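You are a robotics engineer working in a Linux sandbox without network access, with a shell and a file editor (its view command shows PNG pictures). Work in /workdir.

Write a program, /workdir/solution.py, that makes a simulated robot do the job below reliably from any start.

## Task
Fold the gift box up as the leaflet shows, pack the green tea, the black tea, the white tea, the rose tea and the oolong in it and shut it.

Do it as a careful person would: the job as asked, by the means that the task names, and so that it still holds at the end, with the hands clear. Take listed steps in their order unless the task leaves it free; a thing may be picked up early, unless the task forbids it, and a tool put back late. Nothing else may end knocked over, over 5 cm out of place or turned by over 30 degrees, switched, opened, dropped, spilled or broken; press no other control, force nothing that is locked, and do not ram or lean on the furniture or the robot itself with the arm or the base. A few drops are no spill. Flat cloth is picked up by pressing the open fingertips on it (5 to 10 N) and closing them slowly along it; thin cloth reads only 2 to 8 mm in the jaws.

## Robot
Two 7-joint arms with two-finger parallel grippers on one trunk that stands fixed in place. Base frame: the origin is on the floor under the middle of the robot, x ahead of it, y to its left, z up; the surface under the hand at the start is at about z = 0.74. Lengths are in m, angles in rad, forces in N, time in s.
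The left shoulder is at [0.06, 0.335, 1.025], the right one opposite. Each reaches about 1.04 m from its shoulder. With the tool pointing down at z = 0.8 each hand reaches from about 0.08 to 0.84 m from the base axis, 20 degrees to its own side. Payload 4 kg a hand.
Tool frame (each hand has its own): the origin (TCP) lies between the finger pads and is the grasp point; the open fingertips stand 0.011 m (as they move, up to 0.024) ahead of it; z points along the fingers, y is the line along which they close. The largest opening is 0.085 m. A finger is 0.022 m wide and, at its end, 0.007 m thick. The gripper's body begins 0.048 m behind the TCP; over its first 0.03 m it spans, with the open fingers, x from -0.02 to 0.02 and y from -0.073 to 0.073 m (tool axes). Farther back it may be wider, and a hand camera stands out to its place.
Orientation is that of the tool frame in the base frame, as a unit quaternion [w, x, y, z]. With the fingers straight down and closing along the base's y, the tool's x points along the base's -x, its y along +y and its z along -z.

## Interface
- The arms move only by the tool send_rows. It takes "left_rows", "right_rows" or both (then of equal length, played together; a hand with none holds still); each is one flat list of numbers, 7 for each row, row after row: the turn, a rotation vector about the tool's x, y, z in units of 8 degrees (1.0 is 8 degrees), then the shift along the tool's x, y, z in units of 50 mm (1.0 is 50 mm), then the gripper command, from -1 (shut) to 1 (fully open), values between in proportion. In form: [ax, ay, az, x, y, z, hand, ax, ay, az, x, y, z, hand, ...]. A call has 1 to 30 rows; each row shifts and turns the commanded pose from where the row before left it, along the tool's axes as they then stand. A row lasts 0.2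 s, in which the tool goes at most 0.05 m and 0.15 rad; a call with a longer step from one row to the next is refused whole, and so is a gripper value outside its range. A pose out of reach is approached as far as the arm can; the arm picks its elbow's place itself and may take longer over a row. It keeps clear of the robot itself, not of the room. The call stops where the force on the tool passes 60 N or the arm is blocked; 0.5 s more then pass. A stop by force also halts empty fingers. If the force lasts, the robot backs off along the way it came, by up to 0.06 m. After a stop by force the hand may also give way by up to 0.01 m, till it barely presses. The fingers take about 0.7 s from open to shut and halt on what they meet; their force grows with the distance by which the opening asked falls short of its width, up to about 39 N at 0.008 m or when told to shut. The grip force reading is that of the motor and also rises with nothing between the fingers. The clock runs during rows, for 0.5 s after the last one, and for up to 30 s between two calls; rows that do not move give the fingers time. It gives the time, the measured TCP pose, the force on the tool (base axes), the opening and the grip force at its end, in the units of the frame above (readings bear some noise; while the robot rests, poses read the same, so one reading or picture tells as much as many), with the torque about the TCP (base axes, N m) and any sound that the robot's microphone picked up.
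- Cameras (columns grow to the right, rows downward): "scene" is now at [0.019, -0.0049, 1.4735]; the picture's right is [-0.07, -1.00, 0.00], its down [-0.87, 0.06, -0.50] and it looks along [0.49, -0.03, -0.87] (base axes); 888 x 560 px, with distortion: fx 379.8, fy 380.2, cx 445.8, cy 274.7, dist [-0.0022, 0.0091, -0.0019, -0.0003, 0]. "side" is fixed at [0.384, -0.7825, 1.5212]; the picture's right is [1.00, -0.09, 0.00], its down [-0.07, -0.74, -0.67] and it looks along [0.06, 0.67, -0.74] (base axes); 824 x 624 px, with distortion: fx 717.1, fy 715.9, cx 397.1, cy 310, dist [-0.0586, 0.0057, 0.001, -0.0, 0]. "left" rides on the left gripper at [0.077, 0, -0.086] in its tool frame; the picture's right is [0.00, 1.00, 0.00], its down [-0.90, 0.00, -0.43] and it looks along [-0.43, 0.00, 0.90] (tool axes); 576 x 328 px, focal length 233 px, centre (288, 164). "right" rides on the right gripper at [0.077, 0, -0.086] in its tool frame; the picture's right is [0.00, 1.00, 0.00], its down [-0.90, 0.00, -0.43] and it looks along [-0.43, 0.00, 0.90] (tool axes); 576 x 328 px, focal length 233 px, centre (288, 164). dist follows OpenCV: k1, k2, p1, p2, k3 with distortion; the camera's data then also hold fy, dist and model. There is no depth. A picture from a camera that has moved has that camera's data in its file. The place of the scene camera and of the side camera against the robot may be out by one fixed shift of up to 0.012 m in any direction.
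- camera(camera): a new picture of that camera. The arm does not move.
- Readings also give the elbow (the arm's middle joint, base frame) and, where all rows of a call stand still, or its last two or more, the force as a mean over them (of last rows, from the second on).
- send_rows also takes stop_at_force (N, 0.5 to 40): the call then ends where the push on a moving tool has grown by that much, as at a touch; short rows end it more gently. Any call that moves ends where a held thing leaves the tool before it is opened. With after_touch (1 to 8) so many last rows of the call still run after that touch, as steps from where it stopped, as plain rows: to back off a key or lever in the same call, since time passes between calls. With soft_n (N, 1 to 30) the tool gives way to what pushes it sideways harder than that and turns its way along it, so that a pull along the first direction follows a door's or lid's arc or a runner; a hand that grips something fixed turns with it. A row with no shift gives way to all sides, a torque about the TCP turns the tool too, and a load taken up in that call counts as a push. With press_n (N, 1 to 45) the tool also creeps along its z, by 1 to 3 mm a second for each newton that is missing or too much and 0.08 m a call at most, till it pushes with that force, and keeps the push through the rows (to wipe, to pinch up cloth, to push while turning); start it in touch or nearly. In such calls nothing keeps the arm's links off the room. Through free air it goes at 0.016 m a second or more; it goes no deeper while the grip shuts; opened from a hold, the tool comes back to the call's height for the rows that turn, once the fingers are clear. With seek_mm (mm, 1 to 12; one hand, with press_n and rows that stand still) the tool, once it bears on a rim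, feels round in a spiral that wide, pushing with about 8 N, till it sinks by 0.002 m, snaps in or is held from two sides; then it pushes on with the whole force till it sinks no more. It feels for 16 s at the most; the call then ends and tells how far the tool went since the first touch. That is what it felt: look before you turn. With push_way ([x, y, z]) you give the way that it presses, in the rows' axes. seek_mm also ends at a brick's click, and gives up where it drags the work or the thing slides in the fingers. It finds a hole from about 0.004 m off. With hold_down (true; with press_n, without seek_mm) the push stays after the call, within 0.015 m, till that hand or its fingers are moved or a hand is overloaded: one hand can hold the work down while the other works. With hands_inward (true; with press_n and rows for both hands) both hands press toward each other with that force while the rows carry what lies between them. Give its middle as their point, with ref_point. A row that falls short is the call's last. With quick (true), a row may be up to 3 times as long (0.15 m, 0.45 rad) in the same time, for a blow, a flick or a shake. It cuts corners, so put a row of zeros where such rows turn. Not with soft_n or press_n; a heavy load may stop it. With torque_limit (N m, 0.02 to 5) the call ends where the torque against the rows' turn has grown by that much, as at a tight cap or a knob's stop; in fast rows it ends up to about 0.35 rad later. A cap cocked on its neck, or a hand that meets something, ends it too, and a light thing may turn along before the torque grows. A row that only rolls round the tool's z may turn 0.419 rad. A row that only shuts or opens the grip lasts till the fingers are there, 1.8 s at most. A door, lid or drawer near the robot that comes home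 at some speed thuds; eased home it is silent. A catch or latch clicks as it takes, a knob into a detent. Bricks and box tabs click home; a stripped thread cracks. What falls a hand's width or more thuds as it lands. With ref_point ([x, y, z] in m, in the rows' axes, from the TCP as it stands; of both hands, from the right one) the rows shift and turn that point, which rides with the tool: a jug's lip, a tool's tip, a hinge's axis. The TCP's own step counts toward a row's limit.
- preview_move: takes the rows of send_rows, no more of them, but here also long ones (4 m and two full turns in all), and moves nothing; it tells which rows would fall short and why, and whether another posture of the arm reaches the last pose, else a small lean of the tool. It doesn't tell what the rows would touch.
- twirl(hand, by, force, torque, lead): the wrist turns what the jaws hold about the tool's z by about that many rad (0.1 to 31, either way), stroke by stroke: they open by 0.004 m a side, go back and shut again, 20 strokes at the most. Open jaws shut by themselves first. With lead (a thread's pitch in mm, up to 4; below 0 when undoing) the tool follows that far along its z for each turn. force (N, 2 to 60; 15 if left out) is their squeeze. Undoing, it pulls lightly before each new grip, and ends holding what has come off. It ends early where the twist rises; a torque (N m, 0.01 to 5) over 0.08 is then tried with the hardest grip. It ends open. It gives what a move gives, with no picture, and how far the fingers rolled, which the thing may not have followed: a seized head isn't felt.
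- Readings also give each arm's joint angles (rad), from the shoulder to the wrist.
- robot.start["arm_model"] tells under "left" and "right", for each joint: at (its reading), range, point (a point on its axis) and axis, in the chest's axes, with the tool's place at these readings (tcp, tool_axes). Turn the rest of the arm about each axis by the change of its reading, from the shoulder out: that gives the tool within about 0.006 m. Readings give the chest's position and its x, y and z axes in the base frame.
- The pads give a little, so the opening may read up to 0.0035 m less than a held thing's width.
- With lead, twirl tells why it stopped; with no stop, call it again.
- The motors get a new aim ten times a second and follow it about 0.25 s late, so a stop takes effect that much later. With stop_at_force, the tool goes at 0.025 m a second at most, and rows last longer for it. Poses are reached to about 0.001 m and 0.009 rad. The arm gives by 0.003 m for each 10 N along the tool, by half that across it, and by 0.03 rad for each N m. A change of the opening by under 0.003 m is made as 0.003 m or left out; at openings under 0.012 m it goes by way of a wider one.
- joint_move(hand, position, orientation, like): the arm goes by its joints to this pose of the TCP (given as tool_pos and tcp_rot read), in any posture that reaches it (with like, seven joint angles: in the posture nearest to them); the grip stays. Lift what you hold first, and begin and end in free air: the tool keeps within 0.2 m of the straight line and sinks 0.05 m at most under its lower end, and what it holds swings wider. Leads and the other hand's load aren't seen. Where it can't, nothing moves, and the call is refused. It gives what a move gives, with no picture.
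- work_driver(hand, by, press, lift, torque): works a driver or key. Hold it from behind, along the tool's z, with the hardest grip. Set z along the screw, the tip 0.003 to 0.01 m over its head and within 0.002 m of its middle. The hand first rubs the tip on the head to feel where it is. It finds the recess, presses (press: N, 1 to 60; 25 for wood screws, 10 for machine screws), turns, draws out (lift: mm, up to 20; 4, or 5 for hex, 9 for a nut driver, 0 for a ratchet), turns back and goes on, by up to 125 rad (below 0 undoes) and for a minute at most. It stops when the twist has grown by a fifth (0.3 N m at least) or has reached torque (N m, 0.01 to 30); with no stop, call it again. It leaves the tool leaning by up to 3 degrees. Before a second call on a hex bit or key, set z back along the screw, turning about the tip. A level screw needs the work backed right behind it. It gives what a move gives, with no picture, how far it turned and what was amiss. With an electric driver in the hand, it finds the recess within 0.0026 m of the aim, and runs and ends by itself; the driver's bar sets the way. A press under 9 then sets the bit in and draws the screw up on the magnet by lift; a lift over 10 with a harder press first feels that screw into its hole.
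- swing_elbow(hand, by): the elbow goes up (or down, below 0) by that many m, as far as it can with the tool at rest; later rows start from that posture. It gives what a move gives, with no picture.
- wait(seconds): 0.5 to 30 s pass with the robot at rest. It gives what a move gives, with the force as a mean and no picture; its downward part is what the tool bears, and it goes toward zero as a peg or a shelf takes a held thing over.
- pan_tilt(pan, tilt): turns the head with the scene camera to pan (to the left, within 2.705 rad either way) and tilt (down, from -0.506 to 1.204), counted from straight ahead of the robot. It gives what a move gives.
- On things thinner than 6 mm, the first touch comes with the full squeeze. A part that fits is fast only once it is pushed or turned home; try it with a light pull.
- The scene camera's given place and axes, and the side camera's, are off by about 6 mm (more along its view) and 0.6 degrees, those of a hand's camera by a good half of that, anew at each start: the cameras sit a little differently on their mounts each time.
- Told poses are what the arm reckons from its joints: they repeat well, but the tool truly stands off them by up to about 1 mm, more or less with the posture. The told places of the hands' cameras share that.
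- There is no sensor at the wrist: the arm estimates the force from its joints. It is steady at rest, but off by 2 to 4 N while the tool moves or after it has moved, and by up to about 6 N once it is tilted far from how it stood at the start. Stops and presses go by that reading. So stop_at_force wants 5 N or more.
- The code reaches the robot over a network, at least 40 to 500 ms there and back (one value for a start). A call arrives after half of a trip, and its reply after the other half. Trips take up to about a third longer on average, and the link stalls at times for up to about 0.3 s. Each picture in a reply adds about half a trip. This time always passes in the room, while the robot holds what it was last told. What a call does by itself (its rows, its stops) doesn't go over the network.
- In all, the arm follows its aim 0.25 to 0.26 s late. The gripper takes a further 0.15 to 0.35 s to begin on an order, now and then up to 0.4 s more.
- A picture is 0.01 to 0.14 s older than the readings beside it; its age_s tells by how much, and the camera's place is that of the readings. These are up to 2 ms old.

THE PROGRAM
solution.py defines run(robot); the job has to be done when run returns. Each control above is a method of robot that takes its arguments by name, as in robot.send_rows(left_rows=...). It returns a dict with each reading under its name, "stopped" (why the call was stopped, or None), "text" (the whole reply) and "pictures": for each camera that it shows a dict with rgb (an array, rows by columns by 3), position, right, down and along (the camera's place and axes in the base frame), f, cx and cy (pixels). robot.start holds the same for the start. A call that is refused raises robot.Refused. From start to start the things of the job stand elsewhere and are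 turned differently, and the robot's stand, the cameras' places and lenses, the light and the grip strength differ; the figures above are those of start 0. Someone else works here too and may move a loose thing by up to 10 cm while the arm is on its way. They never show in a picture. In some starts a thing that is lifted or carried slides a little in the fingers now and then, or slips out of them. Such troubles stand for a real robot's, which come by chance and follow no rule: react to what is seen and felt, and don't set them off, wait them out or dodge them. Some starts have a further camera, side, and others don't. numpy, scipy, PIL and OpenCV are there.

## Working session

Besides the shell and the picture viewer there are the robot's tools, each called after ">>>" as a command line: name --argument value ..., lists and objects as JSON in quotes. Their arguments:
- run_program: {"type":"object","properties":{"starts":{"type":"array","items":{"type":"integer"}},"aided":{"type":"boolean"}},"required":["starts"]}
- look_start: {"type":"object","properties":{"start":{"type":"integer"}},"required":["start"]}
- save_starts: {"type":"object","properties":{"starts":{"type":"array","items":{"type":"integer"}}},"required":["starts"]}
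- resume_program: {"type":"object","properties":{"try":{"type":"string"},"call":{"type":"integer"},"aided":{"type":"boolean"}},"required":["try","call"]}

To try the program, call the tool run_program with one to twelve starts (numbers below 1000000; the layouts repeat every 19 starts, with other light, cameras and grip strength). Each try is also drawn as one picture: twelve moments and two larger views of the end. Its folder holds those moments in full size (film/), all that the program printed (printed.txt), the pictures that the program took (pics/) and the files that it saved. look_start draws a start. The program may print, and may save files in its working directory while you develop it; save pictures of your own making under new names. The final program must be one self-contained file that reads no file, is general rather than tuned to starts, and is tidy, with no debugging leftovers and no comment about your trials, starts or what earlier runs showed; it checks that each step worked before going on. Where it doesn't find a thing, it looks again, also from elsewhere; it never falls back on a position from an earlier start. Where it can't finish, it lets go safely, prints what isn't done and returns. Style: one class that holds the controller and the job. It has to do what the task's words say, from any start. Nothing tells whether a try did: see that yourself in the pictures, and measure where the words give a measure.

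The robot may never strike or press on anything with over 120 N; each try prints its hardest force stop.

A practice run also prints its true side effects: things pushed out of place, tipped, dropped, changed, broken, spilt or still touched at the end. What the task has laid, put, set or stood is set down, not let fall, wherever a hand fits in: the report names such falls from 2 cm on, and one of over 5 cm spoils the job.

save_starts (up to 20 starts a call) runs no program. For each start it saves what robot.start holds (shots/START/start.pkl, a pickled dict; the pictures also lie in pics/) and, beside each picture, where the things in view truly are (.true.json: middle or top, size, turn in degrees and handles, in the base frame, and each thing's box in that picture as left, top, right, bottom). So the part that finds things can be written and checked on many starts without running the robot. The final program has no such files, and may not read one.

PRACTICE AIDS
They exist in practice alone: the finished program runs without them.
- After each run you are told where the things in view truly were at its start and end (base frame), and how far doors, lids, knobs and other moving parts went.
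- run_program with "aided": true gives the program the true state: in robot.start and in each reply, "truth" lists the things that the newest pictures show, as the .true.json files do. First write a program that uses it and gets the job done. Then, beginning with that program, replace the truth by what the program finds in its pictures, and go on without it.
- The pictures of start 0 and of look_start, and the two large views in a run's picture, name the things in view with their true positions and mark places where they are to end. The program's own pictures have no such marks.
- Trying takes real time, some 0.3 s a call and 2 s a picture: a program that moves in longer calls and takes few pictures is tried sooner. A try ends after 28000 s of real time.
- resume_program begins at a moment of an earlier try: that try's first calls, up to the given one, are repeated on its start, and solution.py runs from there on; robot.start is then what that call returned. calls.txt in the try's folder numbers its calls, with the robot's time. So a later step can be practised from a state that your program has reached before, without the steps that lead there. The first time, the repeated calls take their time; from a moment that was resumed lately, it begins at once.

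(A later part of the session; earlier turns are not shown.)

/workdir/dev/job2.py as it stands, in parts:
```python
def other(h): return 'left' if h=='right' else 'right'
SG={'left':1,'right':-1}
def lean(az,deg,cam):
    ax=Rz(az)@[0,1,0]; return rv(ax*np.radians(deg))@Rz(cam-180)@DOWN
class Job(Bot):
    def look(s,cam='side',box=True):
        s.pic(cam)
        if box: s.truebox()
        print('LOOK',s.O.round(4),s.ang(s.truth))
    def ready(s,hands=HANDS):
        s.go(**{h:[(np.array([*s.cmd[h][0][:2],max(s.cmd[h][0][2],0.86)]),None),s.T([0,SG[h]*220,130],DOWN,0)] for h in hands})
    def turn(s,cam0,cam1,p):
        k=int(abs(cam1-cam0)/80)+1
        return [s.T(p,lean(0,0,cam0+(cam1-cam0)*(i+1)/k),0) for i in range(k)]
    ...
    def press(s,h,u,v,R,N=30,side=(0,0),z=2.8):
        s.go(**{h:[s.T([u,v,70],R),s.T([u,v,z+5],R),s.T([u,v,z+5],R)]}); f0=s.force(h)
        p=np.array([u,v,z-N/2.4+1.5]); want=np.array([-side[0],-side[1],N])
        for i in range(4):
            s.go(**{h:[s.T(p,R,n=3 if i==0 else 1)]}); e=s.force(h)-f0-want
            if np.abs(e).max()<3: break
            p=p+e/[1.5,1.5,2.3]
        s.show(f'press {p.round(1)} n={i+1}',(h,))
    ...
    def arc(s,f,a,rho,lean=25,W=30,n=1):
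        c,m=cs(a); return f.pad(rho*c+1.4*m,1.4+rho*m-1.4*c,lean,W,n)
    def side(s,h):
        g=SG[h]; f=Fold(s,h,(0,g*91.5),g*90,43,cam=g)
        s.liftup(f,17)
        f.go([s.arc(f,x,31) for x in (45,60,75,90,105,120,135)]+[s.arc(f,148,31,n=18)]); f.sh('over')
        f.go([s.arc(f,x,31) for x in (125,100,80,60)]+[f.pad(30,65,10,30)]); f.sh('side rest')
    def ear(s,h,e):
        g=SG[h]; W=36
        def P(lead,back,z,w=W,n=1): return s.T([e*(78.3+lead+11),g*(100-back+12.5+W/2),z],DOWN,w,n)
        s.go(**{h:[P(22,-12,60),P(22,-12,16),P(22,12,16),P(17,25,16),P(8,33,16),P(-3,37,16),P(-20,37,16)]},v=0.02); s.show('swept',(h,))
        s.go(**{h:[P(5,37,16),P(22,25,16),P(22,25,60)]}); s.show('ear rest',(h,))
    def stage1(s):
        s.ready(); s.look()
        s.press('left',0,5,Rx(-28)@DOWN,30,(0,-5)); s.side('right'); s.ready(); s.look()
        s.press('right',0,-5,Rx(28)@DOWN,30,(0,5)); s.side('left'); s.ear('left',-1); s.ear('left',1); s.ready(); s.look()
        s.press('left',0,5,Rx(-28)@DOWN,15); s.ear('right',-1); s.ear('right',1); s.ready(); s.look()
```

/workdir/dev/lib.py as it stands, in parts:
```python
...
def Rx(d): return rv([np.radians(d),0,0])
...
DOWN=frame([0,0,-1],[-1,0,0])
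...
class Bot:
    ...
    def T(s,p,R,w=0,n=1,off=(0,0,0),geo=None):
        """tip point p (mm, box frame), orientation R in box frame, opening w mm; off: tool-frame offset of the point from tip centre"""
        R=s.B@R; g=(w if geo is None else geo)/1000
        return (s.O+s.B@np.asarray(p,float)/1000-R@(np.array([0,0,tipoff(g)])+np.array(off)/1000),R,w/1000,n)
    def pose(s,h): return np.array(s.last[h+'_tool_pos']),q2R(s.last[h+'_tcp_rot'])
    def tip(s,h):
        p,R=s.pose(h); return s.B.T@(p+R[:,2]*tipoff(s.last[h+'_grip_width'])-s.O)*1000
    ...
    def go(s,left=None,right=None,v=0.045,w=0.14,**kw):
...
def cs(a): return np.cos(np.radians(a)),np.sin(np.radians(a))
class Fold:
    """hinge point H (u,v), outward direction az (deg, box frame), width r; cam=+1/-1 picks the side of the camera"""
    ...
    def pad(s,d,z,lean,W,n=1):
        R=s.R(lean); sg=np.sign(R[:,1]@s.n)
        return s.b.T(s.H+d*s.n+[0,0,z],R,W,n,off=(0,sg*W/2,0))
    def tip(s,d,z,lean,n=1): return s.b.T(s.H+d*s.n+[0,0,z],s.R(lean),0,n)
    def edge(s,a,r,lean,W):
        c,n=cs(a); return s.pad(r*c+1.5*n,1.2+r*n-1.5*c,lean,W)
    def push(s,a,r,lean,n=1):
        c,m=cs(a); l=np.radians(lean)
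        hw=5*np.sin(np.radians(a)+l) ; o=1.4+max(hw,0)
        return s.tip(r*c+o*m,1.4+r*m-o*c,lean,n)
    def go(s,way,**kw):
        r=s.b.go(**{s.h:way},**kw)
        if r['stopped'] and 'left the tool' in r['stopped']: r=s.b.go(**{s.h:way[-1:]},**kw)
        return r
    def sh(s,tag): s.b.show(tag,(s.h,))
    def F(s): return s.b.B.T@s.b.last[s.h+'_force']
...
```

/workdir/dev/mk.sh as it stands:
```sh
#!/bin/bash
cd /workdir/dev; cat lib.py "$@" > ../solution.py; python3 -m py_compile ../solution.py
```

>>> resume_program --try "023_start12" --call 39 --aided true

```text
start 12: the program ran to its end; ended at 137 s after 48 calls; force stops 0; side effects: gb box is still touched; gb box front is still touched; gb box roll is still touched; gb box inner is still touched; picture: runs/028_start12/film.png
truly, at the start (base frame, m): gift box middle [0.471, -0.014, 0.741], turned -84.0 degrees; green tea middle [0.501, 0.21, 0.748], turned 168.0 degrees; gift box inside top [0.473, -0.014, 0.743], turned -84.0 degrees; black tea middle [0.411, 0.303, 0.748], turned -75.0 degrees; white tea middle [0.583, 0.335, 0.748], turned 116.0 degrees; rose tea middle [0.588, -0.208, 0.748], turned -134.0 degrees; oolong middle [0.475, -0.318, 0.748], turned -174.0 degrees; gift box right side middle [0.482, -0.126, 0.741], turned to 0.0 degrees (shut 90.0, open 0.0); gift box right back ear middle [0.584, -0.116, 0.741], turned to 0.0 degrees (shut 90.0, open 0.0); gift box right front ear middle [0.378, -0.137, 0.741], turned to -0.0 degrees (shut 90.0, open 0.0); gift box back wall middle [0.574, -0.004, 0.741], turned to -0.0 degrees (shut 90.0, open 0.0); gift box right lid wing middle [0.685, -0.097, 0.741], turned to 0.0 degrees (shut 90.0, open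 0.0); gift box front wall middle [0.368, -0.024, 0.741], turned to -0.0 degrees (shut 90.0, open 0.0); gift box left side middle [0.46, 0.099, 0.741], turned to 0.0 degrees (shut 90.0, open 0.0); gift box wall top middle [0.344, -0.027, 0.741], turned to -0.0 degrees (shut 90.0, open 0.0); gift box lid middle [0.671, 0.006, 0.741], turned to 0.0 degrees (shut 90.0, open 0.0)
truly, at the end (base frame, m): gift box middle [0.464, -0.016, 0.764], turned -84.0 degrees; green tea middle [0.501, 0.21, 0.748], turned 168.0 degrees; gift box inside top [0.466, -0.016, 0.765], turned -84.0 degrees; black tea middle [0.411, 0.303, 0.748], turned -75.0 degrees; white tea middle [0.583, 0.335, 0.748], turned 116.0 degrees; rose tea middle [0.588, -0.208, 0.748], turned -134.0 degrees; oolong middle [0.475, -0.318, 0.748], turned -174.0 degrees; gift box inner wall middle [0.402, -0.022, 0.829], turned to 115.8 degrees (shut 90.0, open 0.0); gift box wall top middle [0.382, -0.024, 0.834], turned to 3.1 degrees (shut 90.0, open 0.0); gift box front wall middle [0.384, -0.024, 0.809], turned to 68.7 degrees (shut 90.0, open 0.0); gift box back wall middle [0.564, -0.007, 0.741], turned to 16.5 degrees (shut 90.0, open 0.0); gift box left back ear middle [0.545, 0.061, 0.762], turned to 73.1 degrees (shut 90.0, open 0.0); gift box left front ear middle [0.388, 0.042, 0.808], turned to 87.5 degrees (shut 90.0, open 0.0); gift box right front ear middle [0.401, -0.088, 0.808], turned to 87.4 degrees (shut 90.0, open 0.0); gift box left side middle [0.461, 0.076, 0.785], turned to 88.0 degrees (shut 90.0, open 0.0); gift box right back ear middle [0.559, -0.076, 0.762], turned to 72.7 degrees (shut 90.0, open 0.0)
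truly, parts that move: gift box right side turns from 90 (shut) to 0 (open) degrees: 0 at the start, 0 to 73.5 on the way, 71.9 at the end; gift box right back ear turns from 90 (shut) to 0 (open) degrees: 0 at the start, 0 to 72.7 on the way, 72.7 at the end; gift box right front ear turns from 90 (shut) to 0 (open) degrees: -0 at the start, -0 to 95.6 on the way, 87.4 at the end; gift box back wall turns from 90 (shut) to 0 (open) degrees: -0 at the start, -0 to 16.5 on the way, 16.5 at the end; gift box right lid wing turns from 90 (shut) to 0 (open) degrees: 0 at the start, 0 to 0 on the way, 0 at the end; gift box front wall turns from 90 (shut) to 0 (open) degrees: -0 at the start, -0 to 77.1 on the way, 68.7 at the end; gift box left side turns from 90 (shut) to 0 (open) degrees: 0 at the start, 0 to 92.1 on the way, 88 at the end; gift box wall top turns from 90 (shut) to 0 (open) degrees: -0 at the start, -0 to 130.8 on the way, 3.1 at the end

up 12 |r [-84.6,0.9,13.7] F[-4.1,-1.2,-1.9] w81 box[0,0,1]-84 fw=8 iw=7 wt=82 lfe=69 rfe=69 ls=74 rbe=72 rs=74
up 25 |r [-82.8,1.0,25.1] F[-5.6,1.3,-1.2] w82 box[0,0,1]-84 iw=7 fw=19 wt=82 lfe=69 rfe=69 ls=74 rbe=72 rs=74
up 40 |r [-79.0,1.0,38.1] F[-6.8,-0.4,2.7] w82 box[0,0,1]-84 iw=7 wt=82 fw=31 lfe=69 rfe=69 ls=74 rbe=72 rs=74
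up 55 |r [-74.0,1.0,48.2] F[-11.5,-1.4,9.5] w83 box[0,0,1]-84 iw=7 wt=82 fw=43 lfe=70 rfe=70 ls=74 rbe=72 rs=74
up 70 |r [-62.1,0.2,50.9] F[-2.2,0.3,1.3] w81 box[0,0,1]-84 iw=6 wt=70 fw=63 lfe=79 rfe=79 ls=72 rbe=72 rs=72
up 87 |r [-57.0,0.5,55.6] F[-4.2,1.3,3.2] w82 box[0,0,1]-84 iw=6 wt=64 fw=75 lfe=92 rfe=92 ls=72 rbe=72 rs=72
LOOK [ 0.47  -0.013  0.74 ] box[0,0,1]-84 iw=6 wt=64 fw=75 lbe=73 lfe=92 rfe=92 ls=72 rbe=72
w45 |r [-72.5,0.6,43.1] F[-4.3,0.4,2.1] w52 box[0,0,1]-84 iw=12 wt=77 fw=67 lbe=73 lfe=92 rfe=91 ls=76 rbe=72
close (-50, 50, 40, 45) |r [-74.0,0.9,41.2] F[-9.5,-1.8,15.8] w51 box[0,0,1]-84 iw=12 wt=82 fw=64 lbe=73 lfe=91 rfe=91 ls=78 rbe=72
close (-50, 43, 40, 45) |r [-72.0,0.8,31.8] F[-7.5,-0.5,9.5] w48 box[1,0,1]-84 iw=13 wt=96 fw=60 lbe=73 lfe=94 rfe=94 ls=88 rbe=72
LOOK [ 0.471 -0.013  0.74 ] box[0,0,1]-84 iw=13 wt=96 fw=60 lbe=73 lfe=94 rfe=94 ls=88 rbe=72
close (-52, 36, 38, 41) |r [-72.7,1.0,30.0] F[-8.1,-1.8,17.1] w47 box[0,0,1]-84 iw=20 wt=93 fw=60 lbe=73 lfe=94 rfe=93 ls=90 rbe=72
close (-56, 29, 32, 33) |r [-72.0,0.9,27.5] F[-3.2,-1.7,16.9] w44 box[0,0,1]-84 iw=61 wt=61 fw=63 lbe=73 lfe=94 rfe=94 ls=90 rbe=72
LOOK [ 0.471 -0.013  0.74 ] box[0,0,1]-84 iw=61 wt=60 fw=63 lbe=73 lfe=94 rfe=94 ls=90 rbe=72
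close (-61, 23, 22, 24) |r [-71.2,1.0,24.4] F[-0.2,-2.4,10.4] w39 box[0,0,1]-84 iw=99 wt=25 fw=69 lbe=73 lfe=93 rfe=93 ls=91 rbe=72
LOOK [ 0.471 -0.013  0.74 ] box[0,0,1]-84 iw=99 wt=25 fw=69 lbe=73 lfe=93 rfe=93 ls=91 rbe=72
close (-68, 18, 12, 16) |r [-71.0,1.4,21.6] F[4.4,-0.8,5.0] w37 box[-1,0,1]-84 iw=119 wt=4 fw=74 lbe=73 lfe=93 rfe=93 ls=91 rbe=72
close (-74, 18, 0, 8) |r [-72.6,1.8,23.0] F[5.0,-0.2,2.1] w38 box[-1,0,3]-84 iw=119 wt=6 fw=77 bw=1 lbe=73 lfe=96 rfe=96 ls=92 rbe=72
LOOK [ 0.47  -0.013  0.74 ] box[0,0,3]-84 iw=119 wt=6 fw=77 bw=1 lbe=73 lfe=96 rfe=96 ls=92 rbe=72
open |r [-69.7,-1.4,65.7] F[15.6,-0.4,-13.2] w38 box[-6,-2,24]-84 iw=116 wt=3 fw=69 bw=16 lbe=73 lfe=88 rfe=88 ls=88 rbe=73
LOOK [ 0.464 -0.016  0.74 ] box[0,0,24]-84 iw=116 wt=3 fw=69 bw=16 lbe=73 lfe=88 rfe=87 ls=88 rbe=73
LOOK [ 0.464 -0.016  0.74 ] box[0,0,24]-84 iw=116 wt=3 fw=69 bw=16 lbe=73 lfe=88 rfe=87 ls=88 rbe=73
```

```bash
cd /workdir; head -22 runs/028_start12/printed.txt | cut -c1-150
```

```text
LOOK [ 0.469 -0.013  0.74 ] box[0,0,2]-84 ls=74 rs=73 rbe=72 lfe=69 lbe=73 rfe=69
press [ 35.1  13.7 -14.2] n=3 |l [42.8,10.7,5.1] F[3.7,-0.5,27.3] w0 box[0,0,1]-84 lbe=73 ls=74 rbe=72 rs=73 rfe=69 lfe=69
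LOOK [ 0.469 -0.013  0.74 ] box[0,0,1]-84 ls=74 rbe=72 lfe=69 rfe=69 rs=73
push |r [-140.5,0.6,1.9] F[-13.0,-0.1,2.6] w62 box[0,0,1]-84 lfe=69 rfe=69 ls=74 rbe=72 rs=73
lift |r [-120.5,-0.2,51.0] F[-5.3,-3.0,3.9] w61 box[1,0,1]-84 iw=21 wt=39 lfe=69 rfe=69 ls=74 rbe=72 rs=73
under |r [-149.4,0.4,6.8] F[1.0,-0.3,1.3] w36 box[1,0,1]-84 iw=6 wt=15 ls=74 rbe=72 lfe=69 rfe=69 rs=73
edge 40 |r [-142.9,0.4,18.1] F[-4.4,-0.7,1.3] w37 box[1,0,1]-84 iw=11 wt=25 fw=1 lfe=69 rfe=69 ls=74 rbe=72 rs=73
edge 55 |r [-135.4,0.5,26.2] F[-5.6,-2.6,2.3] w37 box[1,0,1]-84 iw=17 wt=34 lfe=69 rfe=69 ls=74 rbe=72 rs=73
edge 70 |r [-123.0,0.7,31.5] F[-3.9,-0.2,2.2] w37 box[1,0,1]-84 iw=19 wt=42 fw=8 lfe=69 rfe=69 ls=74 rbe=72 rs=73
edge 85 |r [-111.2,0.8,34.3] F[-1.8,-0.4,1.7] w37 box[1,0,1]-84 iw=19 wt=54 fw=10 lfe=69 rfe=69 ls=74 rbe=72 rs=73
arc 100 |r [-106.4,0.6,35.9] F[-4.7,-0.3,0.6] w37 box[1,0,1]-84 iw=19 wt=61 fw=12 lfe=69 rfe=69 ls=74 rbe=72 rs=73
arc 120 |r [-95.9,0.5,32.1] F[-2.6,-2.2,1.5] w37 box[1,0,1]-84 iw=17 wt=91 fw=8 lfe=69 rfe=69 ls=74 rbe=72 rs=73
arc 140 |r [-86.8,0.8,25.7] F[-5.4,-0.5,2.1] w37 box[1,0,1]-84 iw=16 fw=6 wt=117 lfe=83 rfe=83 ls=74 rbe=72 rs=74
arc 150 |r [-83.2,0.7,21.5] F[-3.9,-2.0,1.6] w37 box[1,0,1]-84 iw=15 fw=3 wt=130 lfe=88 rfe=88 ls=74 rbe=72 rs=74
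LOOK [ 0.47  -0.013  0.74 ] box[0,0,1]-84 iw=15 fw=3 wt=130 lfe=88 rfe=88 ls=74 rbe=72 rs=74
rest |r [-107.6,0.7,24.3] F[0.6,-0.4,1.2] w81 box[0,0,1]-84 iw=7 wt=75 fw=1 lfe=69 rfe=69 ls=74 rbe=72 rs=74
LOOK [ 0.47  -0.013  0.74 ] box[0,0,1]-84 iw=7 wt=75 fw=1 lfe=69 rfe=69 ls=74 rbe=72 rs=74
near |r [-92.2,0.7,4.3] F[1.4,-0.4,0.7] w81 box[0,0,1]-84 fw=1 wt=75 iw=7 lfe=69 rfe=69 ls=74 rbe=72 rs=74
push |r [-85.0,1.0,4.2] F[-5.5,-1.7,0.7] w82 box[0,0,1]-84 wt=83 iw=7 lfe=69 rfe=69 ls=74 rbe=72 rs=74
up 12 |r [-84.6,0.9,13.7] F[-4.1,-1.2,-1.9] w81 box[0,0,1]-84 fw=8 iw=7 wt=82 lfe=69 rfe=69 ls=74 rbe=72 rs=74
up 25 |r [-82.8,1.0,25.1] F[-5.6,1.3,-1.2] w82 box[0,0,1]-84 iw=7 fw=19 wt=82 lfe=69 rfe=69 ls=74 rbe=72 rs=74
up 40 |r [-79.0,1.0,38.1] F[-6.8,-0.4,2.7] w82 box[0,0,1]-84 iw=7 wt=82 fw=31 lfe=69 rfe=69 ls=74 rbe=72 rs=74
```

```bash
cd /workdir; sed -n 58,70p runs/028_start12/calls.txt; cat > dev/r6.py <<'EOF'
def run(robot):
    j=Job(robot); j.look('right')
    f=Fold(j,'right',(-81.5,0),180,47,cam=-1); W=80
    f.go([f.pad(58,0,5,W,2),f.pad(50,0,5,W,2)]); f.sh('near')
    f.go([f.pad(38,0,5,W,3)]); f.sh('push')
    f.go([j.arc(f,a,rho,5+a*0.35,W,2) for a,rho in ((12,38),(25,38),(40,38),(55,37),(70,36),(87,36))]); f.sh('up')
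    off=0
    def O(u,z,ln,W,n=2,it=1):   # outer finger's pad edge at (u,z)
        nonlocal off
        R=f.R(ln); sg=np.sign(R[:,1]@f.n)
        for i in range(it):
            f.go([j.T([u+off,0,z],R,W,n if i==0 else 1,off=(0,sg*W/2,0))])
            w=j.last['right_grip_width']*1000; p=j.tip('right')+R[:,1]*sg*w/2
            off=float(np.clip(off+0.9*(u-p[0]),-3,12))
        f.sh(f'O {u,z,ln,W} outer={p[[0,2]].round(1)} off={off:.1f}')
    O(-84.5,36,35,80,it=2); j.look('right')
    O(-84.5,36,35,40,6)
    O(-84.5,36,25,37); O(-84,35,15,35); j.look('right')
    O(-83.5,31,10,33); O(-83.5,26,5,29); j.look('right'); O(-83,22,2,24,3); O(-83,19,0,18,3); j.look('right'); O(-83,18,0,13,3); O(-83,18,0,5,4)
    j.look('right')
    R=f.R(0); f.go([j.T([-78,0,18],R,24,5),j.T([-78,0,70],R,24)]); f.sh('open')
    j.look('right'); j.look('side')
EOF
dev/mk.sh job2.py r6.py
```

```text
58 103.1 s send_rows
59 104.1 s send_rows
60 104.1 s camera
61 108.7 s wait
62 111.0 s send_rows
63 111.0 s camera
64 112.4 s send_rows
65 113.6 s send_rows
66 114.5 s send_rows
67 115.5 s send_rows
68 116.4 s send_rows
69 117.4 s send_rows
70 118.8 s send_rows
```

>>> resume_program --try "028_start12" --call 62 --aided true

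```text
start 12: the program ran to its end; ended at 135 s after 24 calls; force stops 0; side effects: gb box is still touched; picture: runs/029_start12/film.png
truly, at the start (base frame, m): gift box middle [0.471, -0.014, 0.741], turned -84.0 degrees; green tea middle [0.501, 0.21, 0.748], turned 168.0 degrees; gift box inside top [0.473, -0.014, 0.743], turned -84.0 degrees; black tea middle [0.411, 0.303, 0.748], turned -75.0 degrees; white tea middle [0.583, 0.335, 0.748], turned 116.0 degrees; rose tea middle [0.588, -0.208, 0.748], turned -134.0 degrees; oolong middle [0.475, -0.318, 0.748], turned -174.0 degrees; gift box right side middle [0.482, -0.126, 0.741], turned to 0.0 degrees (shut 90.0, open 0.0); gift box right back ear middle [0.584, -0.116, 0.741], turned to 0.0 degrees (shut 90.0, open 0.0); gift box right front ear middle [0.378, -0.137, 0.741], turned to -0.0 degrees (shut 90.0, open 0.0); gift box back wall middle [0.574, -0.004, 0.741], turned to -0.0 degrees (shut 90.0, open 0.0); gift box right lid wing middle [0.685, -0.097, 0.741], turned to 0.0 degrees (shut 90.0, open 0.0); gift box front wall middle [0.368, -0.024, 0.741], turned to -0.0 degrees (shut 90.0, open 0.0); gift box left side middle [0.46, 0.099, 0.741], turned to 0.0 degrees (shut 90.0, open 0.0); gift box wall top middle [0.344, -0.027, 0.741], turned to -0.0 degrees (shut 90.0, open 0.0); gift box lid middle [0.671, 0.006, 0.741], turned to 0.0 degrees (shut 90.0, open 0.0)
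truly, at the end (base frame, m): gift box middle [0.47, -0.013, 0.741], turned -84.0 degrees; green tea middle [0.501, 0.21, 0.748], turned 168.0 degrees; gift box inside top [0.472, -0.012, 0.743], turned -84.0 degrees; black tea middle [0.411, 0.303, 0.748], turned -75.0 degrees; white tea middle [0.583, 0.335, 0.748], turned 116.0 degrees; rose tea middle [0.588, -0.208, 0.748], turned -134.0 degrees; oolong middle [0.475, -0.318, 0.748], turned -174.0 degrees; gift box inner wall middle [0.378, -0.022, 0.795], turned to 9.2 degrees (shut 90.0, open 0.0); gift box back wall middle [0.573, -0.002, 0.741], turned to 0.0 degrees (shut 90.0, open 0.0); gift box wall top middle [0.362, -0.024, 0.776], turned to 75.4 degrees (shut 90.0, open 0.0); gift box left back ear middle [0.547, 0.07, 0.768], turned to 72.7 degrees (shut 90.0, open 0.0); gift box front wall middle [0.374, -0.023, 0.758], turned to 47.7 degrees (shut 90.0, open 0.0); gift box left side middle [0.46, 0.084, 0.763], turned to 75.9 degrees (shut 90.0, open 0.0); gift box left front ear middle [0.378, 0.05, 0.769], turned to 74.5 degrees (shut 90.0, open 0.0); gift box right back ear middle [0.563, -0.077, 0.768], turned to 71.6 degrees (shut 90.0, open 0.0); gift box right front ear middle [0.392, -0.092, 0.769], turned to 74.5 degrees (shut 90.0, open 0.0)
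truly, parts that move: gift box right side turns from 90 (shut) to 0 (open) degrees: 0 at the start, 0 to 73.4 on the way, 73.4 at the end; gift box right back ear turns from 90 (shut) to 0 (open) degrees: 0 at the start, 0 to 71.7 on the way, 71.6 at the end; gift box right front ear turns from 90 (shut) to 0 (open) degrees: -0 at the start, -0 to 119.2 on the way, 74.5 at the end; gift box back wall turns from 90 (shut) to 0 (open) degrees: -0 at the start, -0 to -0 on the way, 0 at the end; gift box right lid wing turns from 90 (shut) to 0 (open) degrees: 0 at the start, 0 to 0 on the way, 0 at the end; gift box front wall turns from 90 (shut) to 0 (open) degrees: -0 at the start, -0 to 90.6 on the way, 47.7 at the end; gift box left side turns from 90 (shut) to 0 (open) degrees: 0 at the start, 0 to 91.9 on the way, 75.9 at the end; gift box wall top turns from 90 (shut) to 0 (open) degrees: -0 at the start, -0 to 130.8 on the way, 75.4 at the end
lbe=73 rfe=97 lfe=97 ls=73 rbe=72
O (-84.5, 36, 35, 80) outer=[-85.4  36. ] off=2.8 |r [-52.0,-0.4,59.4] F[-2.7,-1.4,4.6] w82 box[0,0,1]-84 iw=6 wt=61 fw=83 lbe=73 lfe=101 rfe=101 ls=73 rbe=72
LOOK [ 0.47  -0.013  0.74 ] box[0,0,1]-84 iw=6 wt=61 fw=83 lbe=73 lfe=101 rfe=101 ls=73 rbe=72
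O (-84.5, 36, 35, 40) outer=[-80.9  36.7] off=-0.4 |r [-64.6,-0.7,48.2] F[-0.3,-0.9,2.0] w40 box[0,0,1]-84 wt=61 iw=6 fw=90 lbe=73 rfe=112 lfe=113 ls=74 rbe=72
O (-84.5, 36, 25, 37) outer=[-84.4  37.7] off=-0.5 |r [-67.5,0.0,45.6] F[1.7,0.1,3.7] w37 box[0,0,1]-84 wt=72 iw=9 fw=86 lbe=73 lfe=113 rfe=112 ls=79 rbe=72
O (-84, 35, 15, 35) outer=[-81.6  39. ] off=-2.7 |r [-65.0,0.6,43.5] F[1.8,-2.2,7.9] w34 box[0,0,1]-84 wt=76 iw=10 fw=91 lbe=73 lfe=121 rfe=119 ls=85 rbe=72
LOOK [ 0.47  -0.013  0.74 ] box[0,0,1]-84 wt=76 iw=10 fw=90 lbe=73 lfe=121 rfe=119 ls=85 rbe=72
O (-83.5, 31, 10, 33) outer=[-83.   36.3] off=-3.0 |r [-66.9,0.6,39.2] F[1.2,-3.5,9.0] w33 box[0,0,1]-84 wt=88 iw=10 fw=89 lbe=73 lfe=117 rfe=115 ls=92 rbe=72
O (-83.5, 26, 5, 29) outer=[-82.9  38.9] off=-3.0 |r [-67.1,0.7,40.2] F[-1.2,-4.9,22.3] w32 box[0,0,1]-84 wt=88 iw=11 fw=89 lbe=73 lfe=117 rfe=115 ls=92 rbe=72
LOOK [ 0.47  -0.013  0.74 ] box[0,0,1]-84 wt=88 iw=11 fw=89 lbe=73 lfe=117 rfe=115 ls=92 rbe=72
O (-83, 22, 2, 24) outer=[-82.7  39.7] off=-3.0 |r [-67.0,0.6,40.3] F[-2.7,-7.3,29.8] w31 box[0,0,1]-84 wt=86 iw=14 fw=89 lbe=73 lfe=116 rfe=115 ls=92 rbe=72
O (-83, 19, 0, 18) outer=[-82.5  40.3] off=-3.0 |r [-67.2,0.7,40.3] F[0.0,-7.3,35.0] w31 box[0,0,1]-84 wt=84 iw=17 fw=89 lbe=73 lfe=115 rfe=114 ls=92 rbe=72
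LOOK [ 0.47  -0.013  0.74 ] box[0,0,1]-84 wt=84 iw=17 fw=89 lbe=73 lfe=115 rfe=114 ls=92 rbe=72
O (-83, 18, 0, 13) outer=[-82.6  40.2] off=-3.0 |r [-67.3,0.8,40.2] F[3.5,-8.0,36.2] w31 box[0,0,1]-84 wt=83 iw=19 fw=89 lbe=73 lfe=114 rfe=114 ls=92 rbe=72
O (-83, 18, 0, 5) outer=[-82.8  40.1] off=-3.0 |r [-68.4,0.8,40.1] F[7.2,-7.9,37.1] w29 box[0,0,1]-84 wt=82 iw=22 fw=89 lbe=73 lfe=113 rfe=113 ls=92 rbe=72
LOOK [ 0.47  -0.013  0.74 ] box[0,0,1]-84 wt=82 iw=22 fw=89 lbe=73 lfe=113 rfe=112 ls=92 rbe=72
  STOP stopped in row 7 (right hand): the held thing left the tool; the commanded pose is now the measured one
open |r [-76.8,0.3,70.4] F[0.8,-1.6,0.1] w24 box[0,0,1]-84 iw=9 wt=75 lbe=73 fw=48 ls=76 lfe=74 rbe=72 rfe=74
LOOK [ 0.47  -0.013  0.74 ] box[0,0,1]-84 iw=9 wt=75 lbe=73 fw=48 ls=76 lfe=74 rbe=72 rfe=74
LOOK [ 0.47  -0.013  0.74 ] box[0,0,1]-84 iw=9 wt=75 lbe=73 fw=48 ls=76 lfe=74 rbe=72 rfe=74
```

```bash
cd /workdir; python3 - <<'EOF'
s=open('dev/job2.py').read()
a=s.index("        f.go([s.arc(f,x,31) for x in (45,60"); b=s.index("    def ear(")
s=s[:a]+"""        f.go([s.arc(f,x,31) for x in (45,60,75,90,105,120,132,110,80,55)]+[f.pad(38,36,28,30),f.tip(40,40,30,4)]); f.sh('half')
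        f.go([f.push(x,33,30) for x in (60,80,100,120,135,150)]+[f.push(170,33,30,3)]); f.sh('over')
        f.go([f.push(170,33,30,20)]); f.sh('held')
        f.go([f.push(x,33,30) for x in (145,125,100,80,65)]+[f.tip(30,65,10)]); f.sh('side rest')
"""+s[b:]
s=s.replace("[P(22,-12,60),P(22,-12,16),P(22,12,16)","[P(22,-18,60),P(22,-18,16),P(22,14,16)")
s+="""
    def front(s):
        j=s
        j.go(left=j.turn(180,360,[40,160,130]),right=j.turn(180,90,[-150,-120,130]))
        j.press('left',42,10,lean(30,25,360),30,(-5,0))
        f=Fold(j,'right',(-124.5,0),180,46.5,cam=-1)
        f.go([f.pad(f.r+6,60,5,60)]); j.look('right')
        r=f.r; W=60
        f.go([f.pad(r+6,60,5,W),f.pad(r+6,5,5,W,2),f.pad(r+6,-0.3,5,W,2)]); f0=f.F()@f.n
        pre=10.5
        f.go([f.pad(r-pre,-0.3,5,W,3)]); f.sh('push')
        f.go([f.edge(a,r-pre*min(1,1-(a-25)/80),5+a*0.3,W) for a in np.linspace(10,65,6)]); f.sh('lift')
        f.go([f.edge(50,r+10,25,W),f.pad(r+10,15,15,W),f.pad(r+6,4,10,36,2),f.pad(r-5,4,10,36,2)]+[f.pad(45*cs(a)[0]-2,45*cs(a)[1]-13,5,36,2) for a in (40,55,70,85)]+[j.arc(f,a,32,5,36,2) for a in (100,120,140,158)]); f.sh('creased')
        j.last=j.r.wait(seconds=4)
        f.go([j.arc(f,a,32,5,36) for a in (120,90,70)]+[f.pad(22,20,5,80,3)]); f.sh('rest'); j.look('right')
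"""
open('dev/job2.py','w').write(s)
r=open('dev/r6.py').read().replace("j=Job(robot); j.look('right')","j=Job(robot); j.look(); j.stage1(); j.front()")
open('dev/r7.py','w').write(r)
EOF
dev/mk.sh job2.py r7.py
```

```text
(no output)
```

>>> run_program --starts '[12]' --aided true

```text
start 12: the program ran to its end; ended at 141 s after 83 calls; force stops 0; side effects: gb box is still touched; picture: runs/030_start12/film.png
truly, at the start (base frame, m): gift box middle [0.471, -0.014, 0.741], turned -84.0 degrees; green tea middle [0.501, 0.21, 0.748], turned 168.0 degrees; gift box inside top [0.473, -0.014, 0.743], turned -84.0 degrees; black tea middle [0.411, 0.303, 0.748], turned -75.0 degrees; white tea middle [0.583, 0.335, 0.748], turned 116.0 degrees; rose tea middle [0.588, -0.208, 0.748], turned -134.0 degrees; oolong middle [0.475, -0.318, 0.748], turned -174.0 degrees; gift box right side middle [0.482, -0.126, 0.741], turned to 0.0 degrees (shut 90.0, open 0.0); gift box right back ear middle [0.584, -0.116, 0.741], turned to 0.0 degrees (shut 90.0, open 0.0); gift box right front ear middle [0.378, -0.137, 0.741], turned to -0.0 degrees (shut 90.0, open 0.0); gift box back wall middle [0.574, -0.004, 0.741], turned to -0.0 degrees (shut 90.0, open 0.0); gift box right lid wing middle [0.685, -0.097, 0.741], turned to 0.0 degrees (shut 90.0, open 0.0); gift box front wall middle [0.368, -0.024, 0.741], turned to -0.0 degrees (shut 90.0, open 0.0); gift box left side middle [0.46, 0.099, 0.741], turned to 0.0 degrees (shut 90.0, open 0.0); gift box wall top middle [0.344, -0.027, 0.741], turned to -0.0 degrees (shut 90.0, open 0.0); gift box lid middle [0.671, 0.006, 0.741], turned to 0.0 degrees (shut 90.0, open 0.0)
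truly, at the end (base frame, m): gift box middle [0.469, -0.013, 0.741], turned -84.0 degrees; green tea middle [0.501, 0.21, 0.748], turned 168.0 degrees; gift box inside top [0.471, -0.012, 0.743], turned -84.0 degrees; black tea middle [0.411, 0.303, 0.748], turned -75.0 degrees; white tea middle [0.583, 0.335, 0.748], turned 116.0 degrees; rose tea middle [0.588, -0.208, 0.748], turned -134.0 degrees; oolong middle [0.475, -0.318, 0.748], turned -174.0 degrees; gift box inner wall middle [0.386, -0.022, 0.786], turned to 30.2 degrees (shut 90.0, open 0.0); gift box back wall middle [0.572, -0.001, 0.741], turned to 0.0 degrees (shut 90.0, open 0.0); gift box wall top middle [0.364, -0.024, 0.777], turned to 81.9 degrees (shut 90.0, open 0.0); gift box front wall middle [0.375, -0.023, 0.758], turned to 50.9 degrees (shut 90.0, open 0.0); gift box right front ear middle [0.397, -0.085, 0.763], turned to 87.2 degrees (shut 90.0, open 0.0); gift box left back ear middle [0.559, 0.111, 0.742], turned to 0.7 degrees (shut 90.0, open 0.0); gift box left side middle [0.457, 0.1, 0.742], turned to 0.0 degrees (shut 90.0, open 0.0); gift box right side middle [0.479, -0.103, 0.763], turned to 90.1 degrees (shut 90.0, open 0.0); gift box right back ear middle [0.579, -0.105, 0.763], turned to -29.8 degrees (shut 90.0, open 0.0)
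truly, parts that move: gift box right side turns from 90 (shut) to 0 (open) degrees: 0 at the start, 0 to 159 on the way, 90.1 at the end; gift box right back ear turns from 90 (shut) to 0 (open) degrees: 0 at the start, -73.1 to 0 on the way, -29.8 at the end; gift box right front ear turns from 90 (shut) to 0 (open) degrees: -0 at the start, -73.1 to 141.9 on the way, 87.2 at the end; gift box back wall turns from 90 (shut) to 0 (open) degrees: -0 at the start, -0 to -0 on the way, 0 at the end; gift box right lid wing turns from 90 (shut) to 0 (open) degrees: 0 at the start, 0 to 0 on the way, 0 at the end; gift box front wall turns from 90 (shut) to 0 (open) degrees: -0 at the start, -0 to 90.6 on the way, 50.9 at the end; gift box left side turns from 90 (shut) to 0 (open) degrees: 0 at the start, 0 to 0 on the way, 0 at the end; gift box wall top turns from 90 (shut) to 0 (open) degrees: -0 at the start, -0 to 141.5 on the way, 81.9 at the end
rs=80
LOOK [ 0.471 -0.012  0.74 ] box[0,0,1]-84 iw=7 wt=81 rfe=71 rs=80
near |r [-91.8,-0.2,3.9] F[1.3,-0.8,1.5] w80 box[0,0,1]-84 wt=81 iw=7 rfe=71 rs=80
push |r [-84.6,-0.1,3.5] F[-5.6,-0.5,3.3] w81 box[0,0,1]-84 wt=84 iw=7 rfe=71 rs=80
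up |r [-54.4,-1.0,59.6] F[-1.4,-1.6,1.3] w81 box[0,0,1]-84 iw=6 wt=74 fw=80 rfe=97 rs=80 rbe=-30
O (-84.5, 36, 35, 80) outer=[-84.7  36.2] off=2.9 |r [-51.5,-0.5,59.4] F[-3.0,-0.2,3.2] w81 box[0,0,1]-84 iw=6 wt=73 fw=84 rfe=102 rs=81 rbe=-30
LOOK [ 0.471 -0.012  0.74 ] box[0,0,1]-84 iw=6 wt=73 fw=84 rfe=102 rs=81 rbe=-30
O (-84.5, 36, 35, 40) outer=[-83.   36.2] off=1.6 |r [-66.1,-0.7,48.1] F[-1.2,-0.9,0.9] w41 box[1,0,1]-84 wt=72 iw=6 fw=86 rfe=94 rs=84 rbe=-30
O (-84.5, 36, 25, 37) outer=[-84.7  34.9] off=1.7 |r [-67.7,-0.9,42.8] F[-2.6,-0.4,0.4] w38 box[1,0,1]-84 wt=81 iw=7 fw=84 rfe=91 rs=87 rbe=-30
O (-84, 35, 15, 35) outer=[-83.3  35.1] off=1.1 |r [-66.5,-0.4,39.6] F[-0.7,-0.1,0.3] w35 box[1,0,1]-84 wt=89 iw=8 fw=87 rfe=93 rs=89 rbe=-30
LOOK [ 0.472 -0.012  0.74 ] box[0,0,1]-84 wt=89 iw=8 fw=87 rfe=93 rs=89 rbe=-30
O (-83.5, 31, 10, 33) outer=[-82.6  32.5] off=0.3 |r [-66.7,-0.1,35.3] F[-2.0,0.0,5.0] w32 box[0,0,1]-84 wt=96 iw=8 fw=91 rfe=92 rs=90 rbe=-30
  STOP stopped in row 2 (right hand): the held thing left the tool; the commanded pose is now the measured one
O (-83.5, 26, 5, 29) outer=[-82.7  28.8] off=-0.4 |r [-68.4,0.7,30.1] F[0.4,-2.5,9.3] w29 box[0,0,1]-84 wt=100 iw=20 fw=91 rfe=90 rs=90
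LOOK [ 0.472 -0.012  0.74 ] box[0,0,1]-84 wt=100 iw=20 fw=91 rfe=90 rs=90
O (-83, 22, 2, 24) outer=[-82.7  26.5] off=-0.7 |r [-70.3,1.1,26.9] F[0.4,-1.2,10.9] w25 box[0,0,1]-84 wt=100 iw=34 fw=91 rfe=90 rs=90
O (-83, 19, 0, 18) outer=[-82.9  22.8] off=-0.8 |r [-73.5,0.9,22.8] F[0.1,-0.7,10.3] w19 box[0,0,1]-84 wt=99 iw=55 fw=90 rfe=90 rs=90
LOOK [ 0.472 -0.012  0.74 ] box[0,0,1]-84 wt=99 iw=55 fw=90 rfe=90 rs=90
O (-83, 18, 0, 13) outer=[-83.3  22.8] off=-0.6 |r [-74.0,1.0,22.8] F[1.8,-1.7,12.1] w18 box[0,0,1]-84 wt=99 iw=57 fw=90 rfe=90 rs=90
O (-83, 18, 0, 5) outer=[-84.1  22.6] off=0.4 |r [-75.3,1.2,22.6] F[6.4,-0.6,10.0] w18 box[-1,0,1]-84 wt=98 iw=60 fw=88 rfe=90 rs=91
LOOK [ 0.471 -0.012  0.74 ] box[0,0,1]-84 wt=98 iw=60 fw=88 rfe=90 rs=91
open |r [-78.3,-0.1,69.3] F[0.3,-1.5,-1.2] w24 box[-2,-1,1]-84 iw=30 wt=82 fw=51 rfe=87 lbe=1 rs=90 rbe=-30
LOOK [ 0.469 -0.013  0.74 ] box[0,0,1]-84 iw=30 wt=82 fw=51 rfe=87 lbe=1 rs=90 rbe=-30
LOOK [ 0.469 -0.013  0.74 ] box[0,0,1]-84 iw=30 wt=82 fw=51 rfe=87 lbe=1 rs=90 rbe=-30
```

```bash
cd /workdir; head -42 runs/030_start12/printed.txt | cut -c1-130
```

```text
LOOK [ 0.471 -0.014  0.74 ] box[0,0,1]-84
LOOK [ 0.471 -0.014  0.74 ] box[0,0,1]-84
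press [ -3.1   5.7 -11.5] n=2 |l [0.4,4.6,2.4] F[-2.5,4.8,29.7] w0 box[0,0,1]-84
push 12.7 n=2 |r [-0.0,-103.3,2.9] F[0.8,-17.2,2.0] w62 box[0,0,1]-84
lift |r [0.3,-86.9,47.7] F[1.2,-10.7,3.3] w61 box[0,1,1]-84 rs=52
under |r [-0.1,-108.5,19.1] F[1.4,-5.5,-1.8] w30 box[0,1,1]-84 rs=32
half |r [-0.7,-131.0,40.5] F[2.2,-1.1,-1.8] w0 box[0,1,1]-84 rs=58
over |r [0.4,-65.0,18.9] F[-4.6,-13.8,20.8] w0 box[0,1,1]-84 rs=148 rbe=-28 rfe=-28
held |r [0.7,-62.0,13.8] F[0.4,-8.0,11.4] w0 box[1,1,1]-84 rs=159 rbe=-73 rfe=-73
side rest |r [0.1,-121.7,65.3] F[0.9,-0.9,-0.4] w0 box[1,1,1]-84 rs=90 rbe=-38 rfe=-38
LOOK [ 0.47  -0.012  0.74 ] box[0,0,2]-84 rs=90 rbe=-38 rfe=-38
press [ -3.9  -4.3 -10.4] n=2 |r [-0.0,-5.3,3.4] F[0.2,-7.3,26.3] w0 box[1,0,1]-84 rs=90 rbe=-38 rfe=-38
push 32.5 n=4 |l [0.3,79.2,4.7] F[1.4,4.0,6.1] w60 box[1,0,1]-84 rs=90 rbe=-38 rfe=-38
lift |l [-0.4,77.3,37.3] F[1.0,-2.1,0.4] w60 box[1,0,1]-84 rs=90 rbe=-38 rfe=-38
under |l [-0.4,105.4,19.7] F[-0.3,-0.7,1.1] w30 box[1,0,1]-84 rs=90 rbe=-38 rfe=-38
half |l [-1.1,131.1,40.5] F[0.7,-2.5,1.9] w0 box[1,0,1]-84 rs=90 rbe=-38 rfe=-38
over |l [-0.5,59.4,8.1] F[1.1,-1.4,1.5] w0 box[1,0,1]-84 rs=90 rbe=-38 rfe=-38
held |l [-0.4,59.4,8.5] F[0.8,-1.5,1.5] w0 box[1,0,1]-84 rs=90 rbe=-38 rfe=-38
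side rest |l [-0.6,121.9,65.4] F[0.6,-0.7,-0.9] w0 box[1,0,1]-84 rs=90 rbe=-38 rfe=-38
swept |l [-69.3,93.3,15.7] F[-0.0,-0.3,-0.3] w36 box[1,1,1]-84 rs=90 rbe=-38 rfe=-38
ear rest |l [-111.3,105.3,59.6] F[1.2,-1.0,-0.7] w36 box[1,1,1]-84 rs=90 rbe=-38 rfe=-38
swept |l [68.6,93.3,16.2] F[1.8,0.0,1.1] w36 box[1,1,1]-84 rs=90 rbe=-38 rfe=-38
ear rest |l [110.4,105.7,59.5] F[0.1,-0.0,-0.2] w36 box[1,1,1]-84 rs=90 rbe=-38 rfe=-38
LOOK [ 0.469 -0.012  0.74 ] box[0,0,2]-84 rs=90 rbe=-38 rfe=-38
press [-1.3  6.5 -4.3] n=2 |l [0.4,4.5,3.0] F[-0.1,-1.7,13.8] w0 box[0,0,1]-84 rs=90 rbe=-38
swept |r [-69.0,-92.3,15.8] F[0.0,0.3,1.1] w36 box[0,0,1]-84 rfe=142 rs=89
ear rest |r [-111.9,-105.8,59.4] F[1.2,-2.3,1.4] w36 box[0,0,1]-84 rfe=71 rs=85
swept |r [71.3,-93.9,18.8] F[2.3,-2.3,4.0] w40 box[-5,1,1]-87 rbe=-30 rs=91 rfe=71
ear rest |r [110.4,-105.7,58.9] F[1.2,-0.9,0.4] w37 box[2,0,1]-84 rbe=-28 rs=78 rfe=71
LOOK [ 0.47  -0.011  0.74 ] box[0,0,2]-84 rs=78 rbe=-28 rfe=71
press [ 34.2  13.  -13.8] n=3 |l [42.3,9.8,5.3] F[2.9,0.8,28.3] w0 box[0,-1,1]-84 rs=78 rbe=-28 rfe=71
LOOK [ 0.47  -0.012  0.74 ] box[0,0,1]-84 rfe=71 rs=78 rbe=-28
push |r [-140.6,-0.6,1.2] F[-13.0,0.1,0.5] w62 box[0,0,1]-84 rfe=71 rs=79
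lift |r [-120.6,-1.0,50.7] F[-5.5,-2.4,5.1] w61 box[2,0,1]-84 iw=21 wt=39 rfe=71 rs=79 rbe=-29
creased |r [-80.0,0.6,17.5] F[-3.8,-0.4,3.6] w36 box[1,0,1]-84 iw=15 fw=0 wt=140 rfe=92 rs=80
rest |r [-107.2,-0.4,23.4] F[2.0,-1.0,0.9] w80 box[1,0,1]-84 iw=7 wt=81 rfe=71 rs=80
LOOK [ 0.471 -0.012  0.74 ] box[0,0,1]-84 iw=7 wt=81 rfe=71 rs=80
near |r [-91.8,-0.2,3.9] F[1.3,-0.8,1.5] w80 box[0,0,1]-84 wt=81 iw=7 rfe=71 rs=80
push |r [-84.6,-0.1,3.5] F[-5.6,-0.5,3.3] w81 box[0,0,1]-84 wt=84 iw=7 rfe=71 rs=80
up |r [-54.4,-1.0,59.6] F[-1.4,-1.6,1.3] w81 box[0,0,1]-84 iw=6 wt=74 fw=80 rfe=97 rs=80 rbe=-30
O (-84.5, 36, 35, 80) outer=[-84.7  36.2] off=2.9 |r [-51.5,-0.5,59.4] F[-3.0,-0.2,3.2] w81 box[0,0,1]-84 iw=6 wt=73 fw=84 rfe=102
LOOK [ 0.471 -0.012  0.74 ] box[0,0,1]-84 iw=6 wt=73 fw=84 rfe=102 rs=81 rbe=-30
```

```bash
cd /workdir; cat > dev/r8.py <<'EOF'
def run(robot):
    j=Job(robot); j.look(); j.ready(); j.look()
    for h in ('left','right'):
        g=SG[h]
        j.press(other(h),0,-5*g,Rx(28*g)@DOWN,30,(0,5*g))
        f=Fold(j,h,(0,g*91.5),g*90,43,cam=g); r=43
        for ln,W in ((5,60),(3,84)):
            f.go([f.pad(r+6,30,ln,W),f.pad(r+6,6,ln,W,3)]); f0=f.F()
            for z in (2.2,1.2,0.2,-0.8,-2,-4):
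                out=f'{h} lean {ln} z {z}:'
                for d in (6,-6,-13):
                    f.go([f.pad(r+d,z,ln,W,2)])
                    R=j.B.T@j.pose(h)[1]; w=j.last[h+'_grip_width']*1000; p=j.tip(h)+R[:,1]*np.sign(R[:,1]@f.n)*w/2; F=f.F()-f0
                    out+=f'  d={p[1]*g-134.5:.1f} z={p[2]:.1f} w={w:.1f} F={F[1]*g:.1f},{F[2]:.1f}'
                print(out)
                f.go([f.pad(r+6,6,ln,W,2)])
        j.ready()
EOF
dev/mk.sh job2.py r8.py
```

```text
(no output)
```

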